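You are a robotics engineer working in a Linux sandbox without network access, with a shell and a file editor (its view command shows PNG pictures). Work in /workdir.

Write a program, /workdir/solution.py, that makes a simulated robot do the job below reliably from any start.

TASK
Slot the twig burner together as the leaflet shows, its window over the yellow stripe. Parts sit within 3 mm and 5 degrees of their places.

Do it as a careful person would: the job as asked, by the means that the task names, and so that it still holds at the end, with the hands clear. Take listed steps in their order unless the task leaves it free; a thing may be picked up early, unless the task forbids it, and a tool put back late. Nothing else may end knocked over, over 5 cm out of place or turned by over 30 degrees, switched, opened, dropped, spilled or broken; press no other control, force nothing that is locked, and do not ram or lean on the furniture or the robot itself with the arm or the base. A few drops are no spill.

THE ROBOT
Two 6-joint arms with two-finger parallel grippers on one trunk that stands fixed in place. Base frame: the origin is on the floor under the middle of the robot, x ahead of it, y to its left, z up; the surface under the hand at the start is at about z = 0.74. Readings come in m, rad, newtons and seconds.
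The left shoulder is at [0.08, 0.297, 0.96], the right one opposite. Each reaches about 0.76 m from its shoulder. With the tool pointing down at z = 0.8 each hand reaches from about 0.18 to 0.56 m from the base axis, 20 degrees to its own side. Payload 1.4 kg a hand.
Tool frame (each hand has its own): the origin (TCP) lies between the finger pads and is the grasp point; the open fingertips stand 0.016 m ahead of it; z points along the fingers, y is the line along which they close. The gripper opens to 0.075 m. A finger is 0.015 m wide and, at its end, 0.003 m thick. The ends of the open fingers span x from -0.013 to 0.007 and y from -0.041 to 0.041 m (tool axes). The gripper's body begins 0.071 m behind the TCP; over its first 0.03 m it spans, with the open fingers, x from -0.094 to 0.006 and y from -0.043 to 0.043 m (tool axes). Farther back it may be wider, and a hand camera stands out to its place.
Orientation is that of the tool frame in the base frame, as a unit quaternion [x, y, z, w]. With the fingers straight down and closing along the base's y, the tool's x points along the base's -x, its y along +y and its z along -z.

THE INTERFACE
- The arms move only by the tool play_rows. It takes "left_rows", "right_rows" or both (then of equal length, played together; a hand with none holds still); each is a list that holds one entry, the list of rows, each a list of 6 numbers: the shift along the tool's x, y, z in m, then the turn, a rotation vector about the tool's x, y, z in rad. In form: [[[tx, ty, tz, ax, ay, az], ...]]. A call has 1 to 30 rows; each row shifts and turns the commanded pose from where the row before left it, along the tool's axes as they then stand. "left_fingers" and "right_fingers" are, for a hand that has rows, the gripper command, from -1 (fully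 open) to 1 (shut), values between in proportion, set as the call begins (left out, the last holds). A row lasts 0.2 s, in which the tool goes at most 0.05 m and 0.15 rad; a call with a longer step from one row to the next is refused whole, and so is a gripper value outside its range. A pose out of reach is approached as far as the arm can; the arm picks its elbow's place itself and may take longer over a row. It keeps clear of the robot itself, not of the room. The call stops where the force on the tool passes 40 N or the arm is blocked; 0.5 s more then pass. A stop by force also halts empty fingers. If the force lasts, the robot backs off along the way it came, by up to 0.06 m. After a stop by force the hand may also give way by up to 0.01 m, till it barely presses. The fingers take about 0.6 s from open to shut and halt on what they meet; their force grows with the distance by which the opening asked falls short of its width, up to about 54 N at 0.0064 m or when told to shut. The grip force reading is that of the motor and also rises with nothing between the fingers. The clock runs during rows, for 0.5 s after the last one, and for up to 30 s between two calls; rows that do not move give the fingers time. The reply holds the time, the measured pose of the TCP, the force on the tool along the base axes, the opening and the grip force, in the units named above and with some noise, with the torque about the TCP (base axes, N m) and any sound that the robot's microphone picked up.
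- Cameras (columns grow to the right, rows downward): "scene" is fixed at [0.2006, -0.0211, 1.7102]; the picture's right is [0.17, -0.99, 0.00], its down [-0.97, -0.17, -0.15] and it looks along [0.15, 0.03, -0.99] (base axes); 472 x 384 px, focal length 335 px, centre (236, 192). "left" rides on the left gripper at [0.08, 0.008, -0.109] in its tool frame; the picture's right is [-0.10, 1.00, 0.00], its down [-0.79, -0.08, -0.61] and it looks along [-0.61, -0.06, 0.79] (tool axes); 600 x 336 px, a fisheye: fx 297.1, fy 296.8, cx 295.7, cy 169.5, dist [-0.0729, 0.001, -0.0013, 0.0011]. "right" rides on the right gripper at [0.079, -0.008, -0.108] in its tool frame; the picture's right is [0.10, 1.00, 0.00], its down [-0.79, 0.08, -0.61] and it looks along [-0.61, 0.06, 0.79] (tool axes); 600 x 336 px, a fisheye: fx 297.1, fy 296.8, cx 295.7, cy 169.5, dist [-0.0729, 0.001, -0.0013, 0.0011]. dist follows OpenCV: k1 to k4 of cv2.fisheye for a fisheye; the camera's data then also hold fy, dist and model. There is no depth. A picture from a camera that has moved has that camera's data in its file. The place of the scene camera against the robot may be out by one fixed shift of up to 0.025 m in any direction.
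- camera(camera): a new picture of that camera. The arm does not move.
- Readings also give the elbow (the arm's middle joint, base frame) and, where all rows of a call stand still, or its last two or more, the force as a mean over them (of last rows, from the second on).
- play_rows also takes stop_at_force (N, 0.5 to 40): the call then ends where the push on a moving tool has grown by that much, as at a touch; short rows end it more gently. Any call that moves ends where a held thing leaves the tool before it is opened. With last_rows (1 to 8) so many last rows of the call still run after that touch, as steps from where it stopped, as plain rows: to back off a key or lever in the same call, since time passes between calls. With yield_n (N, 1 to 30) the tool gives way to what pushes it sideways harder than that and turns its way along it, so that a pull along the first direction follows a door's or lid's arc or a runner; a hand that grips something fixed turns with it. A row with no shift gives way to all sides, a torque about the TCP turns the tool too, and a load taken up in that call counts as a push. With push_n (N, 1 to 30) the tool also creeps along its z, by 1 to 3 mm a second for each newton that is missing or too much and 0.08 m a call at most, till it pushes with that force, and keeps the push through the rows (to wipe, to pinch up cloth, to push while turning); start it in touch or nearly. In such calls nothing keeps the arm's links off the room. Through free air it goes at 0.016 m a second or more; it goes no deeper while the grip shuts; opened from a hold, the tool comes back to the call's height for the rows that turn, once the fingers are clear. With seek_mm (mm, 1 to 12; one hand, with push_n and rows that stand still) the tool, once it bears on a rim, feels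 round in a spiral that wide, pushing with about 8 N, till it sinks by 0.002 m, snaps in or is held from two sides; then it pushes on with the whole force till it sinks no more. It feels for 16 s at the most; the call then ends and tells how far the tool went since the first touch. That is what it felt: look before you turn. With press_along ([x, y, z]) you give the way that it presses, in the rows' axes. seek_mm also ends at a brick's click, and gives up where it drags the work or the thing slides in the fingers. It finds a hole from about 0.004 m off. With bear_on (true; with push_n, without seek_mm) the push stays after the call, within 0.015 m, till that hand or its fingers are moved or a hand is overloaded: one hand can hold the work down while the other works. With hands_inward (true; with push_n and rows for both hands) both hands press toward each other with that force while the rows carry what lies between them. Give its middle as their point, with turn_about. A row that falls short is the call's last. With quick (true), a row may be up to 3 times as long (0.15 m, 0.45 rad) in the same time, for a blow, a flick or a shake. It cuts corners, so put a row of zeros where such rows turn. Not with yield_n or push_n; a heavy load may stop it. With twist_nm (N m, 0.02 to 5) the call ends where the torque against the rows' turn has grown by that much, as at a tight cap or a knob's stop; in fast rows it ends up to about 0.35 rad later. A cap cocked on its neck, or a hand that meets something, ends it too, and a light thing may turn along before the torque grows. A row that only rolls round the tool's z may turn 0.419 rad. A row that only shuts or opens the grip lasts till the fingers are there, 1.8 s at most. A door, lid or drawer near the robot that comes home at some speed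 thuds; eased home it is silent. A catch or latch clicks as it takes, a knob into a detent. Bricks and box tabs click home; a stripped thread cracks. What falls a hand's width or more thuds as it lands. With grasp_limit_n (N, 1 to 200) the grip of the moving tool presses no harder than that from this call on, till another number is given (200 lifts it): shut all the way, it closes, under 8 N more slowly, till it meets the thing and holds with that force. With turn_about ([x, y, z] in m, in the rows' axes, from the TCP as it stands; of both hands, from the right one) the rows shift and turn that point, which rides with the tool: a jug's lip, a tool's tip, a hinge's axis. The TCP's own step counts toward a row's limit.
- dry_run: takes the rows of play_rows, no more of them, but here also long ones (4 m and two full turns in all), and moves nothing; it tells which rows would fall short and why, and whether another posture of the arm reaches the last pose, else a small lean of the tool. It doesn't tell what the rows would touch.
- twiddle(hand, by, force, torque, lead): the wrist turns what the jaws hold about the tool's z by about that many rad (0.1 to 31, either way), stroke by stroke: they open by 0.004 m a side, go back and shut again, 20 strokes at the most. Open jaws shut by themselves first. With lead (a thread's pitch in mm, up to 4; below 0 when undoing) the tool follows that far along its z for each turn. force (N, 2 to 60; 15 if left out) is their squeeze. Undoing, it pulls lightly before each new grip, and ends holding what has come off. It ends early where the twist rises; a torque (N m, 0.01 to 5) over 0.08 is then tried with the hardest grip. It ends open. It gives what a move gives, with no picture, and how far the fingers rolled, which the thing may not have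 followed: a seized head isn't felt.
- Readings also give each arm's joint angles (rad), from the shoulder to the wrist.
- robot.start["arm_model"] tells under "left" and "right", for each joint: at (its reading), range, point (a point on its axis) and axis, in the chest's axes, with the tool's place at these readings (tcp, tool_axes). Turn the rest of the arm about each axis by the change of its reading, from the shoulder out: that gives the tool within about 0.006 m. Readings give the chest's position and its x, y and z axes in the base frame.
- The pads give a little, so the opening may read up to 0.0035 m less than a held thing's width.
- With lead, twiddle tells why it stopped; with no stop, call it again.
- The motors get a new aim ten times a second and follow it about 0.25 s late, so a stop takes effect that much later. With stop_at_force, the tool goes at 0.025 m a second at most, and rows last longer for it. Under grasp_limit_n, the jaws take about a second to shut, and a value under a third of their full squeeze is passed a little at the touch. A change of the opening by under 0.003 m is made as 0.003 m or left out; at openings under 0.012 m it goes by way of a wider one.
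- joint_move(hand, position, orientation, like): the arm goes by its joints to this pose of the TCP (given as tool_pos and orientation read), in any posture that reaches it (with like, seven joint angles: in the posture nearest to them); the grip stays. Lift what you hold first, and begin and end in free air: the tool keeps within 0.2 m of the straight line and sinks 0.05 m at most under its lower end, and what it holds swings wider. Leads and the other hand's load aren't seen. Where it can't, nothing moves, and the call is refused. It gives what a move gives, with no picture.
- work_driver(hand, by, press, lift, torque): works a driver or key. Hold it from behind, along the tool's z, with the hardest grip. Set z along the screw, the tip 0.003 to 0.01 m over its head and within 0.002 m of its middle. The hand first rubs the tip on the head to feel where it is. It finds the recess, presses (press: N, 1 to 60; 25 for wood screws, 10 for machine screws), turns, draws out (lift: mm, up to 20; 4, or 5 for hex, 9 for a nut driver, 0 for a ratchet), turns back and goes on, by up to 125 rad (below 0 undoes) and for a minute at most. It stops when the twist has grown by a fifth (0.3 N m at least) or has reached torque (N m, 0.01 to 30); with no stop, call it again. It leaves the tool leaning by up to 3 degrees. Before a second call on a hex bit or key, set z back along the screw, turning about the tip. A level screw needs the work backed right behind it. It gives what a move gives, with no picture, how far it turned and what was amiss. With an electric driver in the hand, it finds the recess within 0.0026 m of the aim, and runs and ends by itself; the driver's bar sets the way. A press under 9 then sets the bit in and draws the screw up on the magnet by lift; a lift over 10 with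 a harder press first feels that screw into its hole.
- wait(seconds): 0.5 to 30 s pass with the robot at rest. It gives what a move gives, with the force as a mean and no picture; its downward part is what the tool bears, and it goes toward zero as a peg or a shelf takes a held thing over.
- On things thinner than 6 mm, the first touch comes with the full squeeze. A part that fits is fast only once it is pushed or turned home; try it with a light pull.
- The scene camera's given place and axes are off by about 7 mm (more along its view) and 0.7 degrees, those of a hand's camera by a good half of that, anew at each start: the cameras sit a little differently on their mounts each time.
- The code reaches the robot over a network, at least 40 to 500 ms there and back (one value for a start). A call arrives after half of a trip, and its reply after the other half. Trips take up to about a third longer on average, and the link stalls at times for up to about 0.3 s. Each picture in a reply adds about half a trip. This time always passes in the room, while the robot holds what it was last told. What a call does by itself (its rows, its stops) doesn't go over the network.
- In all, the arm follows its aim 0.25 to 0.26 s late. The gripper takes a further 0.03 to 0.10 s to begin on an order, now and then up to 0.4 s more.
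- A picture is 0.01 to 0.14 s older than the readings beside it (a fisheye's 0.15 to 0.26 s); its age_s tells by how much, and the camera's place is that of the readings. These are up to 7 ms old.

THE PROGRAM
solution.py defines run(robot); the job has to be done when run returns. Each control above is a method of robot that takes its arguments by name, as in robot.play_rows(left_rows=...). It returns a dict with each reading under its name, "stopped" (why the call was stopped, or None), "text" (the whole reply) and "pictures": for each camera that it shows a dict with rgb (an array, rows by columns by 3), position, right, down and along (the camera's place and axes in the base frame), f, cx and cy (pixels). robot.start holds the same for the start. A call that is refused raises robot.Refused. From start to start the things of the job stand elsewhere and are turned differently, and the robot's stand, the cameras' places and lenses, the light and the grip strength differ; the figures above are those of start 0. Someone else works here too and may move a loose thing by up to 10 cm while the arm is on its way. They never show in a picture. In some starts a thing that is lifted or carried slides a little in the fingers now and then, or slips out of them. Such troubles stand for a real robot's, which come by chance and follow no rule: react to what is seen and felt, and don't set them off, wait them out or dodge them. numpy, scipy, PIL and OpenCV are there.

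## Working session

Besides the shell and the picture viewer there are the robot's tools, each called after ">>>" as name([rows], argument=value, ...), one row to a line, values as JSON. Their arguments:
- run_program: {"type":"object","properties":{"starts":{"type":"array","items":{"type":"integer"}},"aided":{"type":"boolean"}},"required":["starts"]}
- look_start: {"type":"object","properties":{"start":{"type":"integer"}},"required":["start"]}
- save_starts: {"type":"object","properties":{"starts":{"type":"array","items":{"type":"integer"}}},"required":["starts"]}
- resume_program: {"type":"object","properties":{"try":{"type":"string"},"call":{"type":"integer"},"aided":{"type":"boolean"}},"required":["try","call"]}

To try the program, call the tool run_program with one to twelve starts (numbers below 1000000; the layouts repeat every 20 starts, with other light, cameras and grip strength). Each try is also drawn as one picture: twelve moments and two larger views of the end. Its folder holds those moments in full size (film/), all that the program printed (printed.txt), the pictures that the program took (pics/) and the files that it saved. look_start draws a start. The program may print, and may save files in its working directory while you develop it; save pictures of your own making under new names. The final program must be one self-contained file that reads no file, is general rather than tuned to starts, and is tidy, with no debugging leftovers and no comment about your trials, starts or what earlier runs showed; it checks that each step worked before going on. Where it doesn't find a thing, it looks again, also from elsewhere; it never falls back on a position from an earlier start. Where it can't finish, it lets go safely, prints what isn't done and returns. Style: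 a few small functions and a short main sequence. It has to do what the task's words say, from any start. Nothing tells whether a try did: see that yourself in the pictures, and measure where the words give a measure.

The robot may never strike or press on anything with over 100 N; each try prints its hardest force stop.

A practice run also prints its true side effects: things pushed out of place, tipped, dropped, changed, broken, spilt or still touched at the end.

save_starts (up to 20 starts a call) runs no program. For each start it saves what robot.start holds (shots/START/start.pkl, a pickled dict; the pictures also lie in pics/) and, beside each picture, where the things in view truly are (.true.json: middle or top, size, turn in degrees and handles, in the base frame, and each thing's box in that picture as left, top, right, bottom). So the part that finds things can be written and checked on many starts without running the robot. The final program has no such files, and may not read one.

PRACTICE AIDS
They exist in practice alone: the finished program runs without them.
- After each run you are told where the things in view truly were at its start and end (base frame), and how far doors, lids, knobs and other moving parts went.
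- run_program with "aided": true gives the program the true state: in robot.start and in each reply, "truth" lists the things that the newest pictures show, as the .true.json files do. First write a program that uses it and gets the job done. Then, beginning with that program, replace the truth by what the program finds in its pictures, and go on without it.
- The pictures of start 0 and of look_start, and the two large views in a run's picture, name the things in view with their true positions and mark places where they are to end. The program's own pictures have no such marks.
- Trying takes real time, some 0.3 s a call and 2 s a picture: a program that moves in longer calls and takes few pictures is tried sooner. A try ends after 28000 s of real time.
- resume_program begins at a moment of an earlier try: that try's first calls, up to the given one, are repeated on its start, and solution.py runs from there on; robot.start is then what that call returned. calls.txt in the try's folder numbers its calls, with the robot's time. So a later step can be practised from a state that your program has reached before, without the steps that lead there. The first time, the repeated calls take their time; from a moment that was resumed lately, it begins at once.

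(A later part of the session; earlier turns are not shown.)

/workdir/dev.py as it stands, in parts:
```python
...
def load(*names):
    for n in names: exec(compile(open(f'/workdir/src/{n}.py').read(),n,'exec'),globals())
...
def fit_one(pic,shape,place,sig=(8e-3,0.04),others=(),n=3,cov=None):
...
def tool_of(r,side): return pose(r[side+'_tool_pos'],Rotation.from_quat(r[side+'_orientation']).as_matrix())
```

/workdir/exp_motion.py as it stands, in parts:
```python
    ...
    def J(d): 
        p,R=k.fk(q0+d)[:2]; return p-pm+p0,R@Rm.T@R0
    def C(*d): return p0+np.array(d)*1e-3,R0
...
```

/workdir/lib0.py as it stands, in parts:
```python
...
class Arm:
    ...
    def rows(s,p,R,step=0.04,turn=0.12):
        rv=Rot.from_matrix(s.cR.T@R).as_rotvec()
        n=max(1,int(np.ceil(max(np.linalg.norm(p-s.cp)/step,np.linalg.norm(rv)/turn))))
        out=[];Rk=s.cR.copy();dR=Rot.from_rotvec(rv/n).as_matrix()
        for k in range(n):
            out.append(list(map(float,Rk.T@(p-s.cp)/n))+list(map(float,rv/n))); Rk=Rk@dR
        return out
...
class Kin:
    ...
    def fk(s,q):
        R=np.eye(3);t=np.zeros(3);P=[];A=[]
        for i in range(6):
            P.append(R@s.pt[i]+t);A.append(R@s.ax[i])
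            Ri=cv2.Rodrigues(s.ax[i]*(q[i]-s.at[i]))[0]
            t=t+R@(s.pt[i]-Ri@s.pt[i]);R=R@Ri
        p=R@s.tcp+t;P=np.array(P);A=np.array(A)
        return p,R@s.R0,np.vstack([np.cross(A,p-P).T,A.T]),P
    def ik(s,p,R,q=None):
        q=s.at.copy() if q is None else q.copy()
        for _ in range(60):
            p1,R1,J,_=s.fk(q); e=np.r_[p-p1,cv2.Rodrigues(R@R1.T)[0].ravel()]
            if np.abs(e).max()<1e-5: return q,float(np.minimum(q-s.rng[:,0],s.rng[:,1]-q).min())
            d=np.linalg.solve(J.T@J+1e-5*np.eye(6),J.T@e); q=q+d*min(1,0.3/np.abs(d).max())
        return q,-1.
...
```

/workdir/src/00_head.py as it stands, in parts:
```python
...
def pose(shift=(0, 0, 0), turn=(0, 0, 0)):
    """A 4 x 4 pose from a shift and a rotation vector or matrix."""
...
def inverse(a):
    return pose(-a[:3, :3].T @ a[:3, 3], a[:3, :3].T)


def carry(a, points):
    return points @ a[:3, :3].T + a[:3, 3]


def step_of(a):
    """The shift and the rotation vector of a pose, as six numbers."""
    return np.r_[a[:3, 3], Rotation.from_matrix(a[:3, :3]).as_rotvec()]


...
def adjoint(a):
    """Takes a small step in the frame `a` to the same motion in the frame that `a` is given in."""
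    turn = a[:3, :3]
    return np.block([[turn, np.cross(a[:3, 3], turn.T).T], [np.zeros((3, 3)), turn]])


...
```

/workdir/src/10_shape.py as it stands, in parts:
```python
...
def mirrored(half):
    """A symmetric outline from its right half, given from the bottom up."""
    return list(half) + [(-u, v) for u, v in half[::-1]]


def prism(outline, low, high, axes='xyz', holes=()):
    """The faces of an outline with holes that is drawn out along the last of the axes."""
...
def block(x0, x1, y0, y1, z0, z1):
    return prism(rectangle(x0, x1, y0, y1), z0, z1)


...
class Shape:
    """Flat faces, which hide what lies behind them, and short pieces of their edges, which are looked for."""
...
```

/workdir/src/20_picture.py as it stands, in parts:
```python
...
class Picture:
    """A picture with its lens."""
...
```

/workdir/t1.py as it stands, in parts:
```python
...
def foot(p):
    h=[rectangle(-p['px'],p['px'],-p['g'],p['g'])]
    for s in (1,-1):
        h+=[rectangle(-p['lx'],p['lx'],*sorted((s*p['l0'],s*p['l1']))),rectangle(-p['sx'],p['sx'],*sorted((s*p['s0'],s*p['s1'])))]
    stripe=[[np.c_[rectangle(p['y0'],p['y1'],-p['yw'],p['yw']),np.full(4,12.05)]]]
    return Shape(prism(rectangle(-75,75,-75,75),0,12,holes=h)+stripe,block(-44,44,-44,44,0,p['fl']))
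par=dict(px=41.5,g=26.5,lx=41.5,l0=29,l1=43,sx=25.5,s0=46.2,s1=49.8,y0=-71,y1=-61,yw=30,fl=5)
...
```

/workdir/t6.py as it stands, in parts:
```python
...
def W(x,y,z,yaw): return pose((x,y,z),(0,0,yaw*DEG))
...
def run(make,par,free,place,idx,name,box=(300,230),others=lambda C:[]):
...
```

>>> run_program(starts=[0,8], aided=true)

```text
start 0: the program ran to its end; ended at 191 s after 148 calls; force stops 0; side effects: none; picture: runs/007_start0/film.png
truly, at the start (base frame, m): side plate middle [0.443, 0.311, 0.808], turned -1.0 degrees; side plate middle [0.442, 0.275, 0.808], turned -1.0 degrees; plain plate middle [0.442, 0.239, 0.801], turned -1.0 degrees; window plate middle [0.441, 0.203, 0.801], turned -1.0 degrees; fire grate middle [0.233, -0.049, 0.752], turned -4.0 degrees; firebrick liner middle [0.51, -0.109, 0.803], turned -91.0 degrees; firebrick liner middle [0.509, -0.161, 0.803], turned -91.0 degrees; flue top middle [0.345, -0.19, 0.75], turned 3.0 degrees; lower pot bar middle [0.229, 0.221, 0.762], turned 8.0 degrees; upper pot bar middle [0.235, 0.181, 0.762], turned 8.0 degrees; plate comb middle [0.442, 0.257, 0.756], turned -91.0 degrees; bar comb middle [0.232, 0.201, 0.749], turned -82.0 degrees; burner foot plate middle [0.375, 0.075, 0.746], turned -90.0 degrees; liner comb middle [0.51, -0.135, 0.752], turned -91.0 degrees; leaflet middle [0.678, 0.067, 0.873], turned -90.0 degrees
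truly, at the end (base frame, m): side plate middle [0.443, 0.311, 0.808], turned -1.0 degrees; side plate middle [0.442, 0.275, 0.808], turned -1.0 degrees; plain plate middle [0.442, 0.239, 0.801], turned -1.0 degrees; window plate middle [0.441, 0.203, 0.801], turned -1.0 degrees; fire grate middle [0.233, -0.049, 0.752], turned -4.0 degrees; firebrick liner middle [0.51, -0.109, 0.803], turned -91.0 degrees; firebrick liner middle [0.509, -0.161, 0.803], turned -91.0 degrees; flue top middle [0.345, -0.19, 0.75], turned 3.0 degrees; lower pot bar middle [0.229, 0.221, 0.762], turned 8.0 degrees; upper pot bar middle [0.235, 0.181, 0.762], turned 8.0 degrees; burner foot plate middle [0.375, 0.075, 0.746], turned -90.0 degrees; plate comb middle [0.442, 0.257, 0.756], turned -91.0 degrees; bar comb middle [0.232, 0.201, 0.749], turned -82.0 degrees; blanket middle [0.419, -0.427, 0.763], its own corners [[0.283, -0.424, 0.741], [0.389, -0.472, 0.741], [0.488, -0.38, 0.745], [0.446, -0.512, 0.741]], 21% lying open; liner comb middle [0.51, -0.135, 0.752], turned -91.0 degrees; leaflet middle [0.678, 0.067, 0.873], turned -90.0 degrees

start 8: the program ran to its end; ended at 213 s after 148 calls; force stops 0; side effects: none; picture: runs/007_start8/film.png
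truly, at the start (base frame, m): side plate middle [0.474, 0.302, 0.808], turned 12.0 degrees; side plate middle [0.482, 0.266, 0.808], turned 12.0 degrees; plain plate middle [0.489, 0.231, 0.801], turned 12.0 degrees; window plate middle [0.497, 0.196, 0.801], turned 12.0 degrees; fire grate middle [0.278, -0.065, 0.752], turned 5.0 degrees; firebrick liner middle [0.544, -0.094, 0.803], turned -83.0 degrees; firebrick liner middle [0.551, -0.146, 0.803], turned -83.0 degrees; flue top middle [0.329, -0.221, 0.75], turned -23.0 degrees; lower pot bar middle [0.326, 0.312, 0.762], turned 0.0 degrees; upper pot bar middle [0.326, 0.272, 0.762], turned 0.0 degrees; bar comb middle [0.326, 0.292, 0.749], turned -90.0 degrees; blanket middle [0.469, -0.427, 0.763], its own corners [[0.333, -0.424, 0.741], [0.439, -0.472, 0.741], [0.538, -0.38, 0.745], [0.496, -0.512, 0.741]], 21% lying open; plate comb middle [0.485, 0.249, 0.756], turned -78.0 degrees; burner foot plate middle [0.425, 0.075, 0.746], turned -90.0 degrees; liner comb middle [0.547, -0.12, 0.752], turned -83.0 degrees
truly, at the end (base frame, m): side plate middle [0.474, 0.302, 0.808], turned 12.0 degrees; side plate middle [0.482, 0.266, 0.808], turned 12.0 degrees; plain plate middle [0.489, 0.231, 0.801], turned 12.0 degrees; window plate middle [0.497, 0.196, 0.801], turned 12.0 degrees; fire grate middle [0.278, -0.065, 0.752], turned 5.0 degrees; firebrick liner middle [0.544, -0.094, 0.803], turned -83.0 degrees; firebrick liner middle [0.551, -0.146, 0.803], turned -83.0 degrees; flue top middle [0.329, -0.221, 0.75], turned -23.0 degrees; lower pot bar middle [0.326, 0.312, 0.762], turned 0.0 degrees; upper pot bar middle [0.326, 0.272, 0.762], turned 0.0 degrees; burner foot plate middle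 [0.425, 0.075, 0.746], turned -90.0 degrees; plate comb middle [0.485, 0.249, 0.756], turned -78.0 degrees; liner comb middle [0.547, -0.12, 0.752], turned -83.0 degrees; bar comb middle [0.326, 0.292, 0.749], turned -90.0 degrees; leaflet middle [0.719, 0.082, 0.873], turned -88.0 degrees; blanket middle [0.469, -0.427, 0.763], its own corners [[0.333, -0.424, 0.741], [0.439, -0.472, 0.741], [0.538, -0.38, 0.745], [0.496, -0.512, 0.741]], 21% lying open
```

```bash
cd /workdir && cat > t9.py <<'EOF'
from t1 import *
from lib0 import Kin
np.set_printoptions(precision=1)
par.update(px=41.6,g=26.5,lx=41.6,l0=29.2,l1=43.2,sx=25.7,s0=46.05,s1=50.1,y0=-70.85,y1=-60.85,yw=30)
S=foot(par)
for s,c in ((0,(.375,.075)),(8,(.425,.075))):
    st,log=pickle.load(open(f'runs/007_start{s}/log.pkl','rb')); K=Kin(st,'left'); W=pose((*c,.74))
    print('== start',s); pl=None;rows=[]
    for e in log:
        if e['tag'][0]!='back': continue
        pic=Picture(e['pic'])
        pl,ed=fit_one(pic,S,inverse(pic.given)@W) if pl is None else fit_one(pic,S,pl,(2e-3,.01))
        rows.append((e,pic.given,pl,ed.firm))
    D0=rows[0][1]@rows[0][2]
    for j in range(6):
        out=[]
        for e,g,pl,firm in rows[4*j:4*j+4]:
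            q=np.array(e['r']['left_joint angles'])[[0,1,3,4,5,6]]; p,R,J,P=K.fk(q)
            tw=np.r_[np.cross(P[j],J[3:,j]),J[3:,j]]; h=-adjoint(inverse(D0))@tw
            y=step_of(inverse(D0)@g@pl); qc=K.ik(*e['cmd'],q)[0]
            out.append(((h@firm@y)/(h@firm@h)*1e3,(q-qc)[j]*1e3,*(y[:3]*1e3)))
        out=np.array(out); print('joint',j,'true-read',out[:,0],'read-cmd',out[:,1],'x',out[:,2],'y',out[:,3],'z',out[:,4])
    for kind in ('vert','all','dither','fast','creep'):
        E=[]
        for e in log:
            if e['tag'][0]==kind:
                T=tool_of(e['r'],'left'); C=pose(*e['cmd']); tip=C[:3,:3].T@(0,0,-.11)
                E.append((carry(T,tip)-carry(C,tip))*1e3)
        E=np.array(E); print(kind,'x',E[:,0],'y',E[:,1],'z',E[:,2],sep=' ')
    P=[e for e in log if e['tag'][0] in('reset','pulse')]
    az=[np.arctan2(e['r']['left_tool_pos'][1]-.297,e['r']['left_tool_pos'][0]-.08)*1e3 for e in P]
    print('pulse',[(e['tag'][1],round(float(d),1)) for e,d in zip(P[1:],np.diff(az))])
EOF
python3 t9.py
```

```text
== start 0
joint 0 true-read [ 0.  -4.8 -0.9 -4.6] read-cmd [-0.7 -4.7  0.3 -2.7] x [ 0.  -1.1 -0.2 -1. ] y [-0.  -1.5 -0.3 -1.4] z [-0.  -0.   0.1 -0.2]
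joint 1 true-read [1.3 1.8 6.7 0.9] read-cmd [  9.7   0.7   5.7 -11.3] x [-0.8 -1.1 -0.5 -0.8] y [-1.  -1.5 -2.4 -0.8] z [ 0.2  0.   1.6 -0. ]
joint 2 true-read [2.1 1.4 0.9 2.3] read-cmd [ 7. 11.  4. -0.] x [-0.5 -0.8 -0.4 -0.7] y [-1.2 -1.  -0.7 -1.3] z [-0.1  0.  -0.1  0.1]
joint 3 true-read [3.2 2.  3.3 2.8] read-cmd [ 8.4 -4.6  2.4  1.4] x [-0.7 -0.4 -0.4 -0.7] y [-1.1 -0.7 -1.1 -1. ] z [ 0.2 -0.1 -0.   0.2]
joint 4 true-read [5.8 2.2 3.9 4.2] read-cmd [ 5. -2.  5. -4.] x [-1.1 -0.4 -0.6 -0.7] y [-1.3 -0.5 -0.9 -1. ] z [-0.3  0.1  0.   0.1]
joint 5 true-read [ -8.5 -10.3  -8.9 -10.7] read-cmd [ 2.2 -0.8  8.2 -2.8] x [-0.7 -0.4 -0.8 -0.7] y [-0.8 -0.9 -0.8 -1. ] z [0.4 0.1 0.2 0.1]
vert x [-2.3  0.8  1.3  1.  -0.2  0.3 -2.1 -2.2 -1.8 -0.8 -0.  -1.7] y [ 0.4 -0.5 -0.8 -1.8  0.1 -1.  -1.  -0.8 -0.6 -1.  -1.3  0. ] z [1.4 4.6 3.8 4.3 2.5 4.2 2.7 3.4 3.3 4.1 4.  3.3]
all x [-1.6 -2.2 -1.8 -2.5 -2.7 -1.8 -2.9 -1.9 -0.1 -2.3 -1.5 -2. ] y [ 2.   0.2  1.3  0.6  0.   1.   0.8  1.6  0.6  0.8  0.4 -0.2] z [2.5 4.  3.2 3.7 2.5 3.3 2.8 4.4 4.3 3.8 3.3 4.2]
dither x [-0.3 -1.9 -0.9 -2.1 -2.1 -2.3 -1.3 -2.7 -2.3 -1.9 -1.9 -1.1] y [ 0.7  2.8  0.4  1.8  1.4  0.3 -0.4  0.5  0.7  0.5  0.8  1.7] z [2.2 1.  1.1 1.3 2.  3.1 2.9 1.6 0.5 2.9 2.7 2.4]
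fast x [-2.3 -3.  -2.1 -1.5 -2.5 -2.7 -2.8 -2.2 -1.7 -2.2 -2.8 -3.4] y [-0.7 -0.3 -0.9 -0.6 -1.2  0.9 -0.5 -0.2  0.2  2.   0.4  1.6] z [3.8 3.1 4.  3.7 3.8 3.7 3.9 4.2 4.1 5.4 2.6 3.5]
creep x [-2.3 -2.1 -2.1 -2.1 -1.8 -1.8 -1.7 -1.5 -0.9 -0.9 -0.9 -1.6 -1.6 -1.4 -1.4 -1.1 -1.1 -1.1 -0.8 -0.4 -1.3 -1.3 -0.5 -0.4 -1.1 -1.4 -1.4 -1.4 -1.4 -0.4] y [ 1.7  1.5  1.1  0.7  0.7  0.3 -0.3  0.1  0.3 -0.1 -0.5  0.8  0.9  0.3 -0.1  0.1 -0.3 -0.7 -0.3  0.   0.3  1.3  1.2  0.7  0.8  1.2  0.8  0.4 -0.   0.5] z [ 3.6  2.5  2.5  2.5  2.6  2.5  2.7  2.5  2.6  2.6  2.7  1.8  1.8  1.9  1.9  1.6  1.7  1.6  1.6  1.5  0.8 -0.2  1.2  0.8  0.3 -0.5 -0.5 -0.5 -0.5  0.7]
pulse [(4, 1.6), (5, 2.7), (6, -1.9), (7, 0.7), (8, -0.0), (9, 0.3), (10, -1.4), (12, -1.2), (14, -0.4), (-4, 0.0), (-5, -0.4), (-6, 0.1), (-7, 0.0), (-8, 0.4), (-9, 0.6), (-10, -1.6), (-12, 3.7), (-14, 2.9)]
== start 8
joint 0 true-read [-0.  -4.3  0.7 -4. ] read-cmd [ 1.4 -4.6  1.4 -2.6] x [ 0.  -1.1 -0.2 -1.2] y [-0.  -1.6  0.3 -1.5] z [-0.  -0.2  0.   0.2]
joint 1 true-read [ 1.9  0.1  1.6 -0.1] read-cmd [ 11.1  -3.8  15.1 -10.9] x [-1.1 -0.6 -0.5 -0.9] y [-1.7 -0.4 -1.1 -0.6] z [ 0.1 -0.1  0.1 -0.2]
joint 2 true-read [0.5 0.7 0.9 0.8] read-cmd [ 0.9  5.9 -1.1 -3.1] x [-0.5 -0.7 -1.  -0.7] y [-0.5 -0.6 -0.8 -0.6] z [-0.1  0.   0.1  0. ]
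joint 3 true-read [2.  1.6 2.1 0.3] read-cmd [ 5.5  0.5  5.5 -4.5] x [-0.5 -0.6 -0.7 -0.5] y [-0.8 -0.6 -0.9 -0.2] z [-0.1  0.1 -0.1 -0.1]
joint 4 true-read [2.4 2.  4.7 2.9] read-cmd [ 5.1 -5.9  5.1 -5.9] x [-0.7 -0.4 -0.7 -0.5] y [-0.5 -0.5 -1.2 -0.7] z [ 0.1 -0.1 -0.2 -0. ]
joint 5 true-read [-6.8 -3.5 -3.8 -9.6] read-cmd [ 3.2 -6.8  2.2 -6.8] x [-0.5 -0.5 -0.4 -0.7] y [-0.6 -0.3 -0.4 -0.9] z [-0.2  0.   0.   0. ]
vert x [-0.2  0.1  0.4  0.2  0.6  0.5  0.3  0.5  1.1 -0.6 -0.1 -0.5] y [ 0.8  0.5  0.2 -0.2  0.1  0.1  0.7 -0.3 -0.9  0.1 -0.5 -0.2] z [0.7 1.5 1.4 1.9 2.5 2.3 2.1 2.  3.3 2.  2.6 2.1]
all x [-0.5  0.2 -2.2 -0.6 -0.9 -1.7  0.2 -2.3 -2.8 -0.2 -0.8 -1.4] y [ 0.3 -0.5  1.3 -0.1  0.9  0.3  0.1  1.   1.1 -0.1  0.5  0.6] z [2.3 3.9 2.  3.7 3.  2.8 2.5 2.6 2.2 2.6 1.1 2.4]
dither x [-0.4 -1.4 -1.1 -1.8 -1.6 -1.5 -1.7 -1.7 -1.3 -0.9 -1.6 -1.1] y [1.9 2.1 2.1 3.5 2.8 3.1 2.4 3.3 2.1 2.2 2.6 2.1] z [ 0.8 -0.9 -0.4  0.1 -0.3 -0.9 -0.4 -0.9  0.5  1.2  0.5  1.5]
fast x [-3.2 -3.1 -2.3 -2.4 -1.8 -1.7 -0.5 -2.8 -1.8 -2.6 -2.7 -3.1] y [2.4 2.7 1.1 1.8 1.8 0.9 1.1 1.5 1.5 1.2 2.2 2. ] z [3.7 3.8 4.6 3.9 4.6 4.1 3.9 4.2 3.9 4.4 2.7 5. ]
creep x [-2.3 -2.2 -2.  -2.2 -1.6 -1.5 -1.4 -1.4 -1.5 -1.6 -1.6 -1.6 -1.7 -1.7 -2.  -2.  -1.7 -2.2 -2.6 -2.7 -3.  -2.4 -2.4 -2.4 -2.2 -2.3 -2.1 -2.4 -1.6 -2.5] y [3.5 3.3 3.1 1.6 2.5 2.4 2.2 1.8 2.6 2.2 2.  1.6 2.9 2.5 2.2 1.9 2.9 2.7 2.7 3.3 2.9 3.4 3.  2.6 2.8 2.5 3.2 2.7 3.  3.3] z [ 3.4  3.4  3.5  3.6  3.2  3.3  3.2  3.2  2.6  2.6  2.2  2.1  1.6  1.6  0.4  0.4  0.7 -0.1 -0.2 -0.6 -0.9 -0.4 -0.4 -0.4 -0.6 -0.6 -0.8 -0.3 -0.4 -0.3]
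pulse [(4, 2.1), (5, 1.1), (6, 0.6), (7, 0.2), (8, 0.4), (9, 0.3), (10, 1.3), (12, 0.6), (14, -0.1), (-4, -3.1), (-5, 2.7), (-6, 2.8), (-7, 1.8), (-8, 0.6), (-9, 0.6), (-10, 2.7), (-12, 1.9), (-14, 3.2)]
```

```bash
cd /workdir && cat > t10.py <<'EOF'
from t6 import *
def comb(L,B,H,ys,w,fl=6):
    o=[(-B/2,0),(B/2,0),(B/2,H)]
    for y in sorted(ys,reverse=True): o+=[(y+w/2,H),(y+w/2,fl),(y-w/2,fl),(y-w/2,H)]
    return prism(o+[(-B/2,H)],-L/2,L/2,'yzx')
def move(F,d): return [[l+d for l in f] for f in F]
def side(p):
    b,t=p['b'],p['t']; c,w,m,h=p['c'],p['w'],p['m'],p['h']
    return prism(mirrored([(p['bt']-2,0),(p['bt'],2),(p['bt'],b),(62,b),(62,t),(c+m,t),(c+w,t-h),(c+w,p['d']),(c-w,p['d']),(c-w,t-h),(c-m,t),(p['tt'],t),(p['tt'],124-p['tc']),(p['tt']-p['tx'],124)]),-1.5,1.5,'xzy')
def end(p,win):
    c,w,m,h=p['c'],p['w'],p['m'],p['h']
    holes=[mirrored([(p['wx'],p['w0']),(p['wx'],p['w1']-p['wc']),(p['wx']-p['wc'],p['w1'])])] if win else []
    return prism(mirrored([(c-m,0),(c-w,h),(c-w,p['e']),(c+w,p['e']),(c+w,h),(c+m,0),(62,0),(62,110)]),-1.5,1.5,'xzy',holes)
def plates(p):
    F=comb(p['L'],p['B'],32,[-54,-18,18,54],p['sw'])
    for y,f in ((-54,end(p,1)),(-18,end(p,0)),(18,side(p)),(54,side(p))): F+=move(f,(0,y,6))
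    return Shape(F)
def liners(p):
    F=comb(p['L'],p['B'],24,[-26,26],p['sw'])
    for y in (-26,26): F+=block(-41,41,y-6.5,y+6.5,6,120)
    return Shape(F)
def bar(p,up):
    w,m,h=p['w'],p['m'],p['h']
    side=[(56-p['cx'],0),(56,p['cz']),(56,33)]
    return prism(mirrored([(w,p['du']),(w,h),(m,0)]+side if up else side+[(m,33),(w,33-h),(w,p['dl'])]),-1.5,1.5,'xzy')
def bars(p):
    F=comb(p['L'],p['B'],18,[-20,20],p['sw'])
    for y,u in ((-20,1),(20,0)): F+=move(bar(p,u),(0,y,6))
    return Shape(F,piece=5)
if __name__=='__main__':
    par=dict(b=8,t=117,c=48,w=2,m=4,h=4,d=62,e=55,bt=25,tt=18,tc=3,tx=3,wx=22,w0=20,w1=58,wc=10,L=130,B=135,sw=4)
    run(plates,par,['t','c','w','m','h','d','e','tt','tc','tx','wx','w1','wc','sw'],W(.442,.257,.74,-1),[10,11,12,13,14,24,25,0],'view/a.png',(240,180))
    par=dict(L=90,B=100,sw=14)
    run(liners,par,['sw'],W(.51,-.135,.74,-1),[22,23,18],'view/b.png',(240,220))
    par=dict(L=70,B=75,sw=4,w=2,m=4,h=3,cx=10,cz=10,du=17,dl=17)
    run(bars,par,['sw','w','m','h','cx','cz','du','dl'],W(.232,.201,.74,8),[6,7,8,9],'view/c.png',(240,180))
EOF
python3 t10.py; python3 -c "
import cv2
a=cv2.imread('/workdir/view/a.png'); cv2.imwrite('/workdir/view/a.png',a[720:2160])"
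```

```text
t=117.39(0.09) c=48.01(0.05) w=1.88(0.05) m=3.76(0.13) h=5.93(0.42) d=62.64(0.52) e=55.91(0.38) tt=17.90(0.12) tc=4.42(0.66) tx=1.43(0.23) wx=21.99(0.17) w1=62.28(0.28) wc=10.68(0.42) sw=4.89(0.15) rms 0.43
sw=16.17(0.25) rms 0.36
sw=5.87(0.16) w=2.00(0.09) m=3.83(0.19) h=5.29(0.80) cx=10.33(0.69) cz=15.86(0.83) du=17.57(0.69) dl=16.85(0.64) rms 0.42
```

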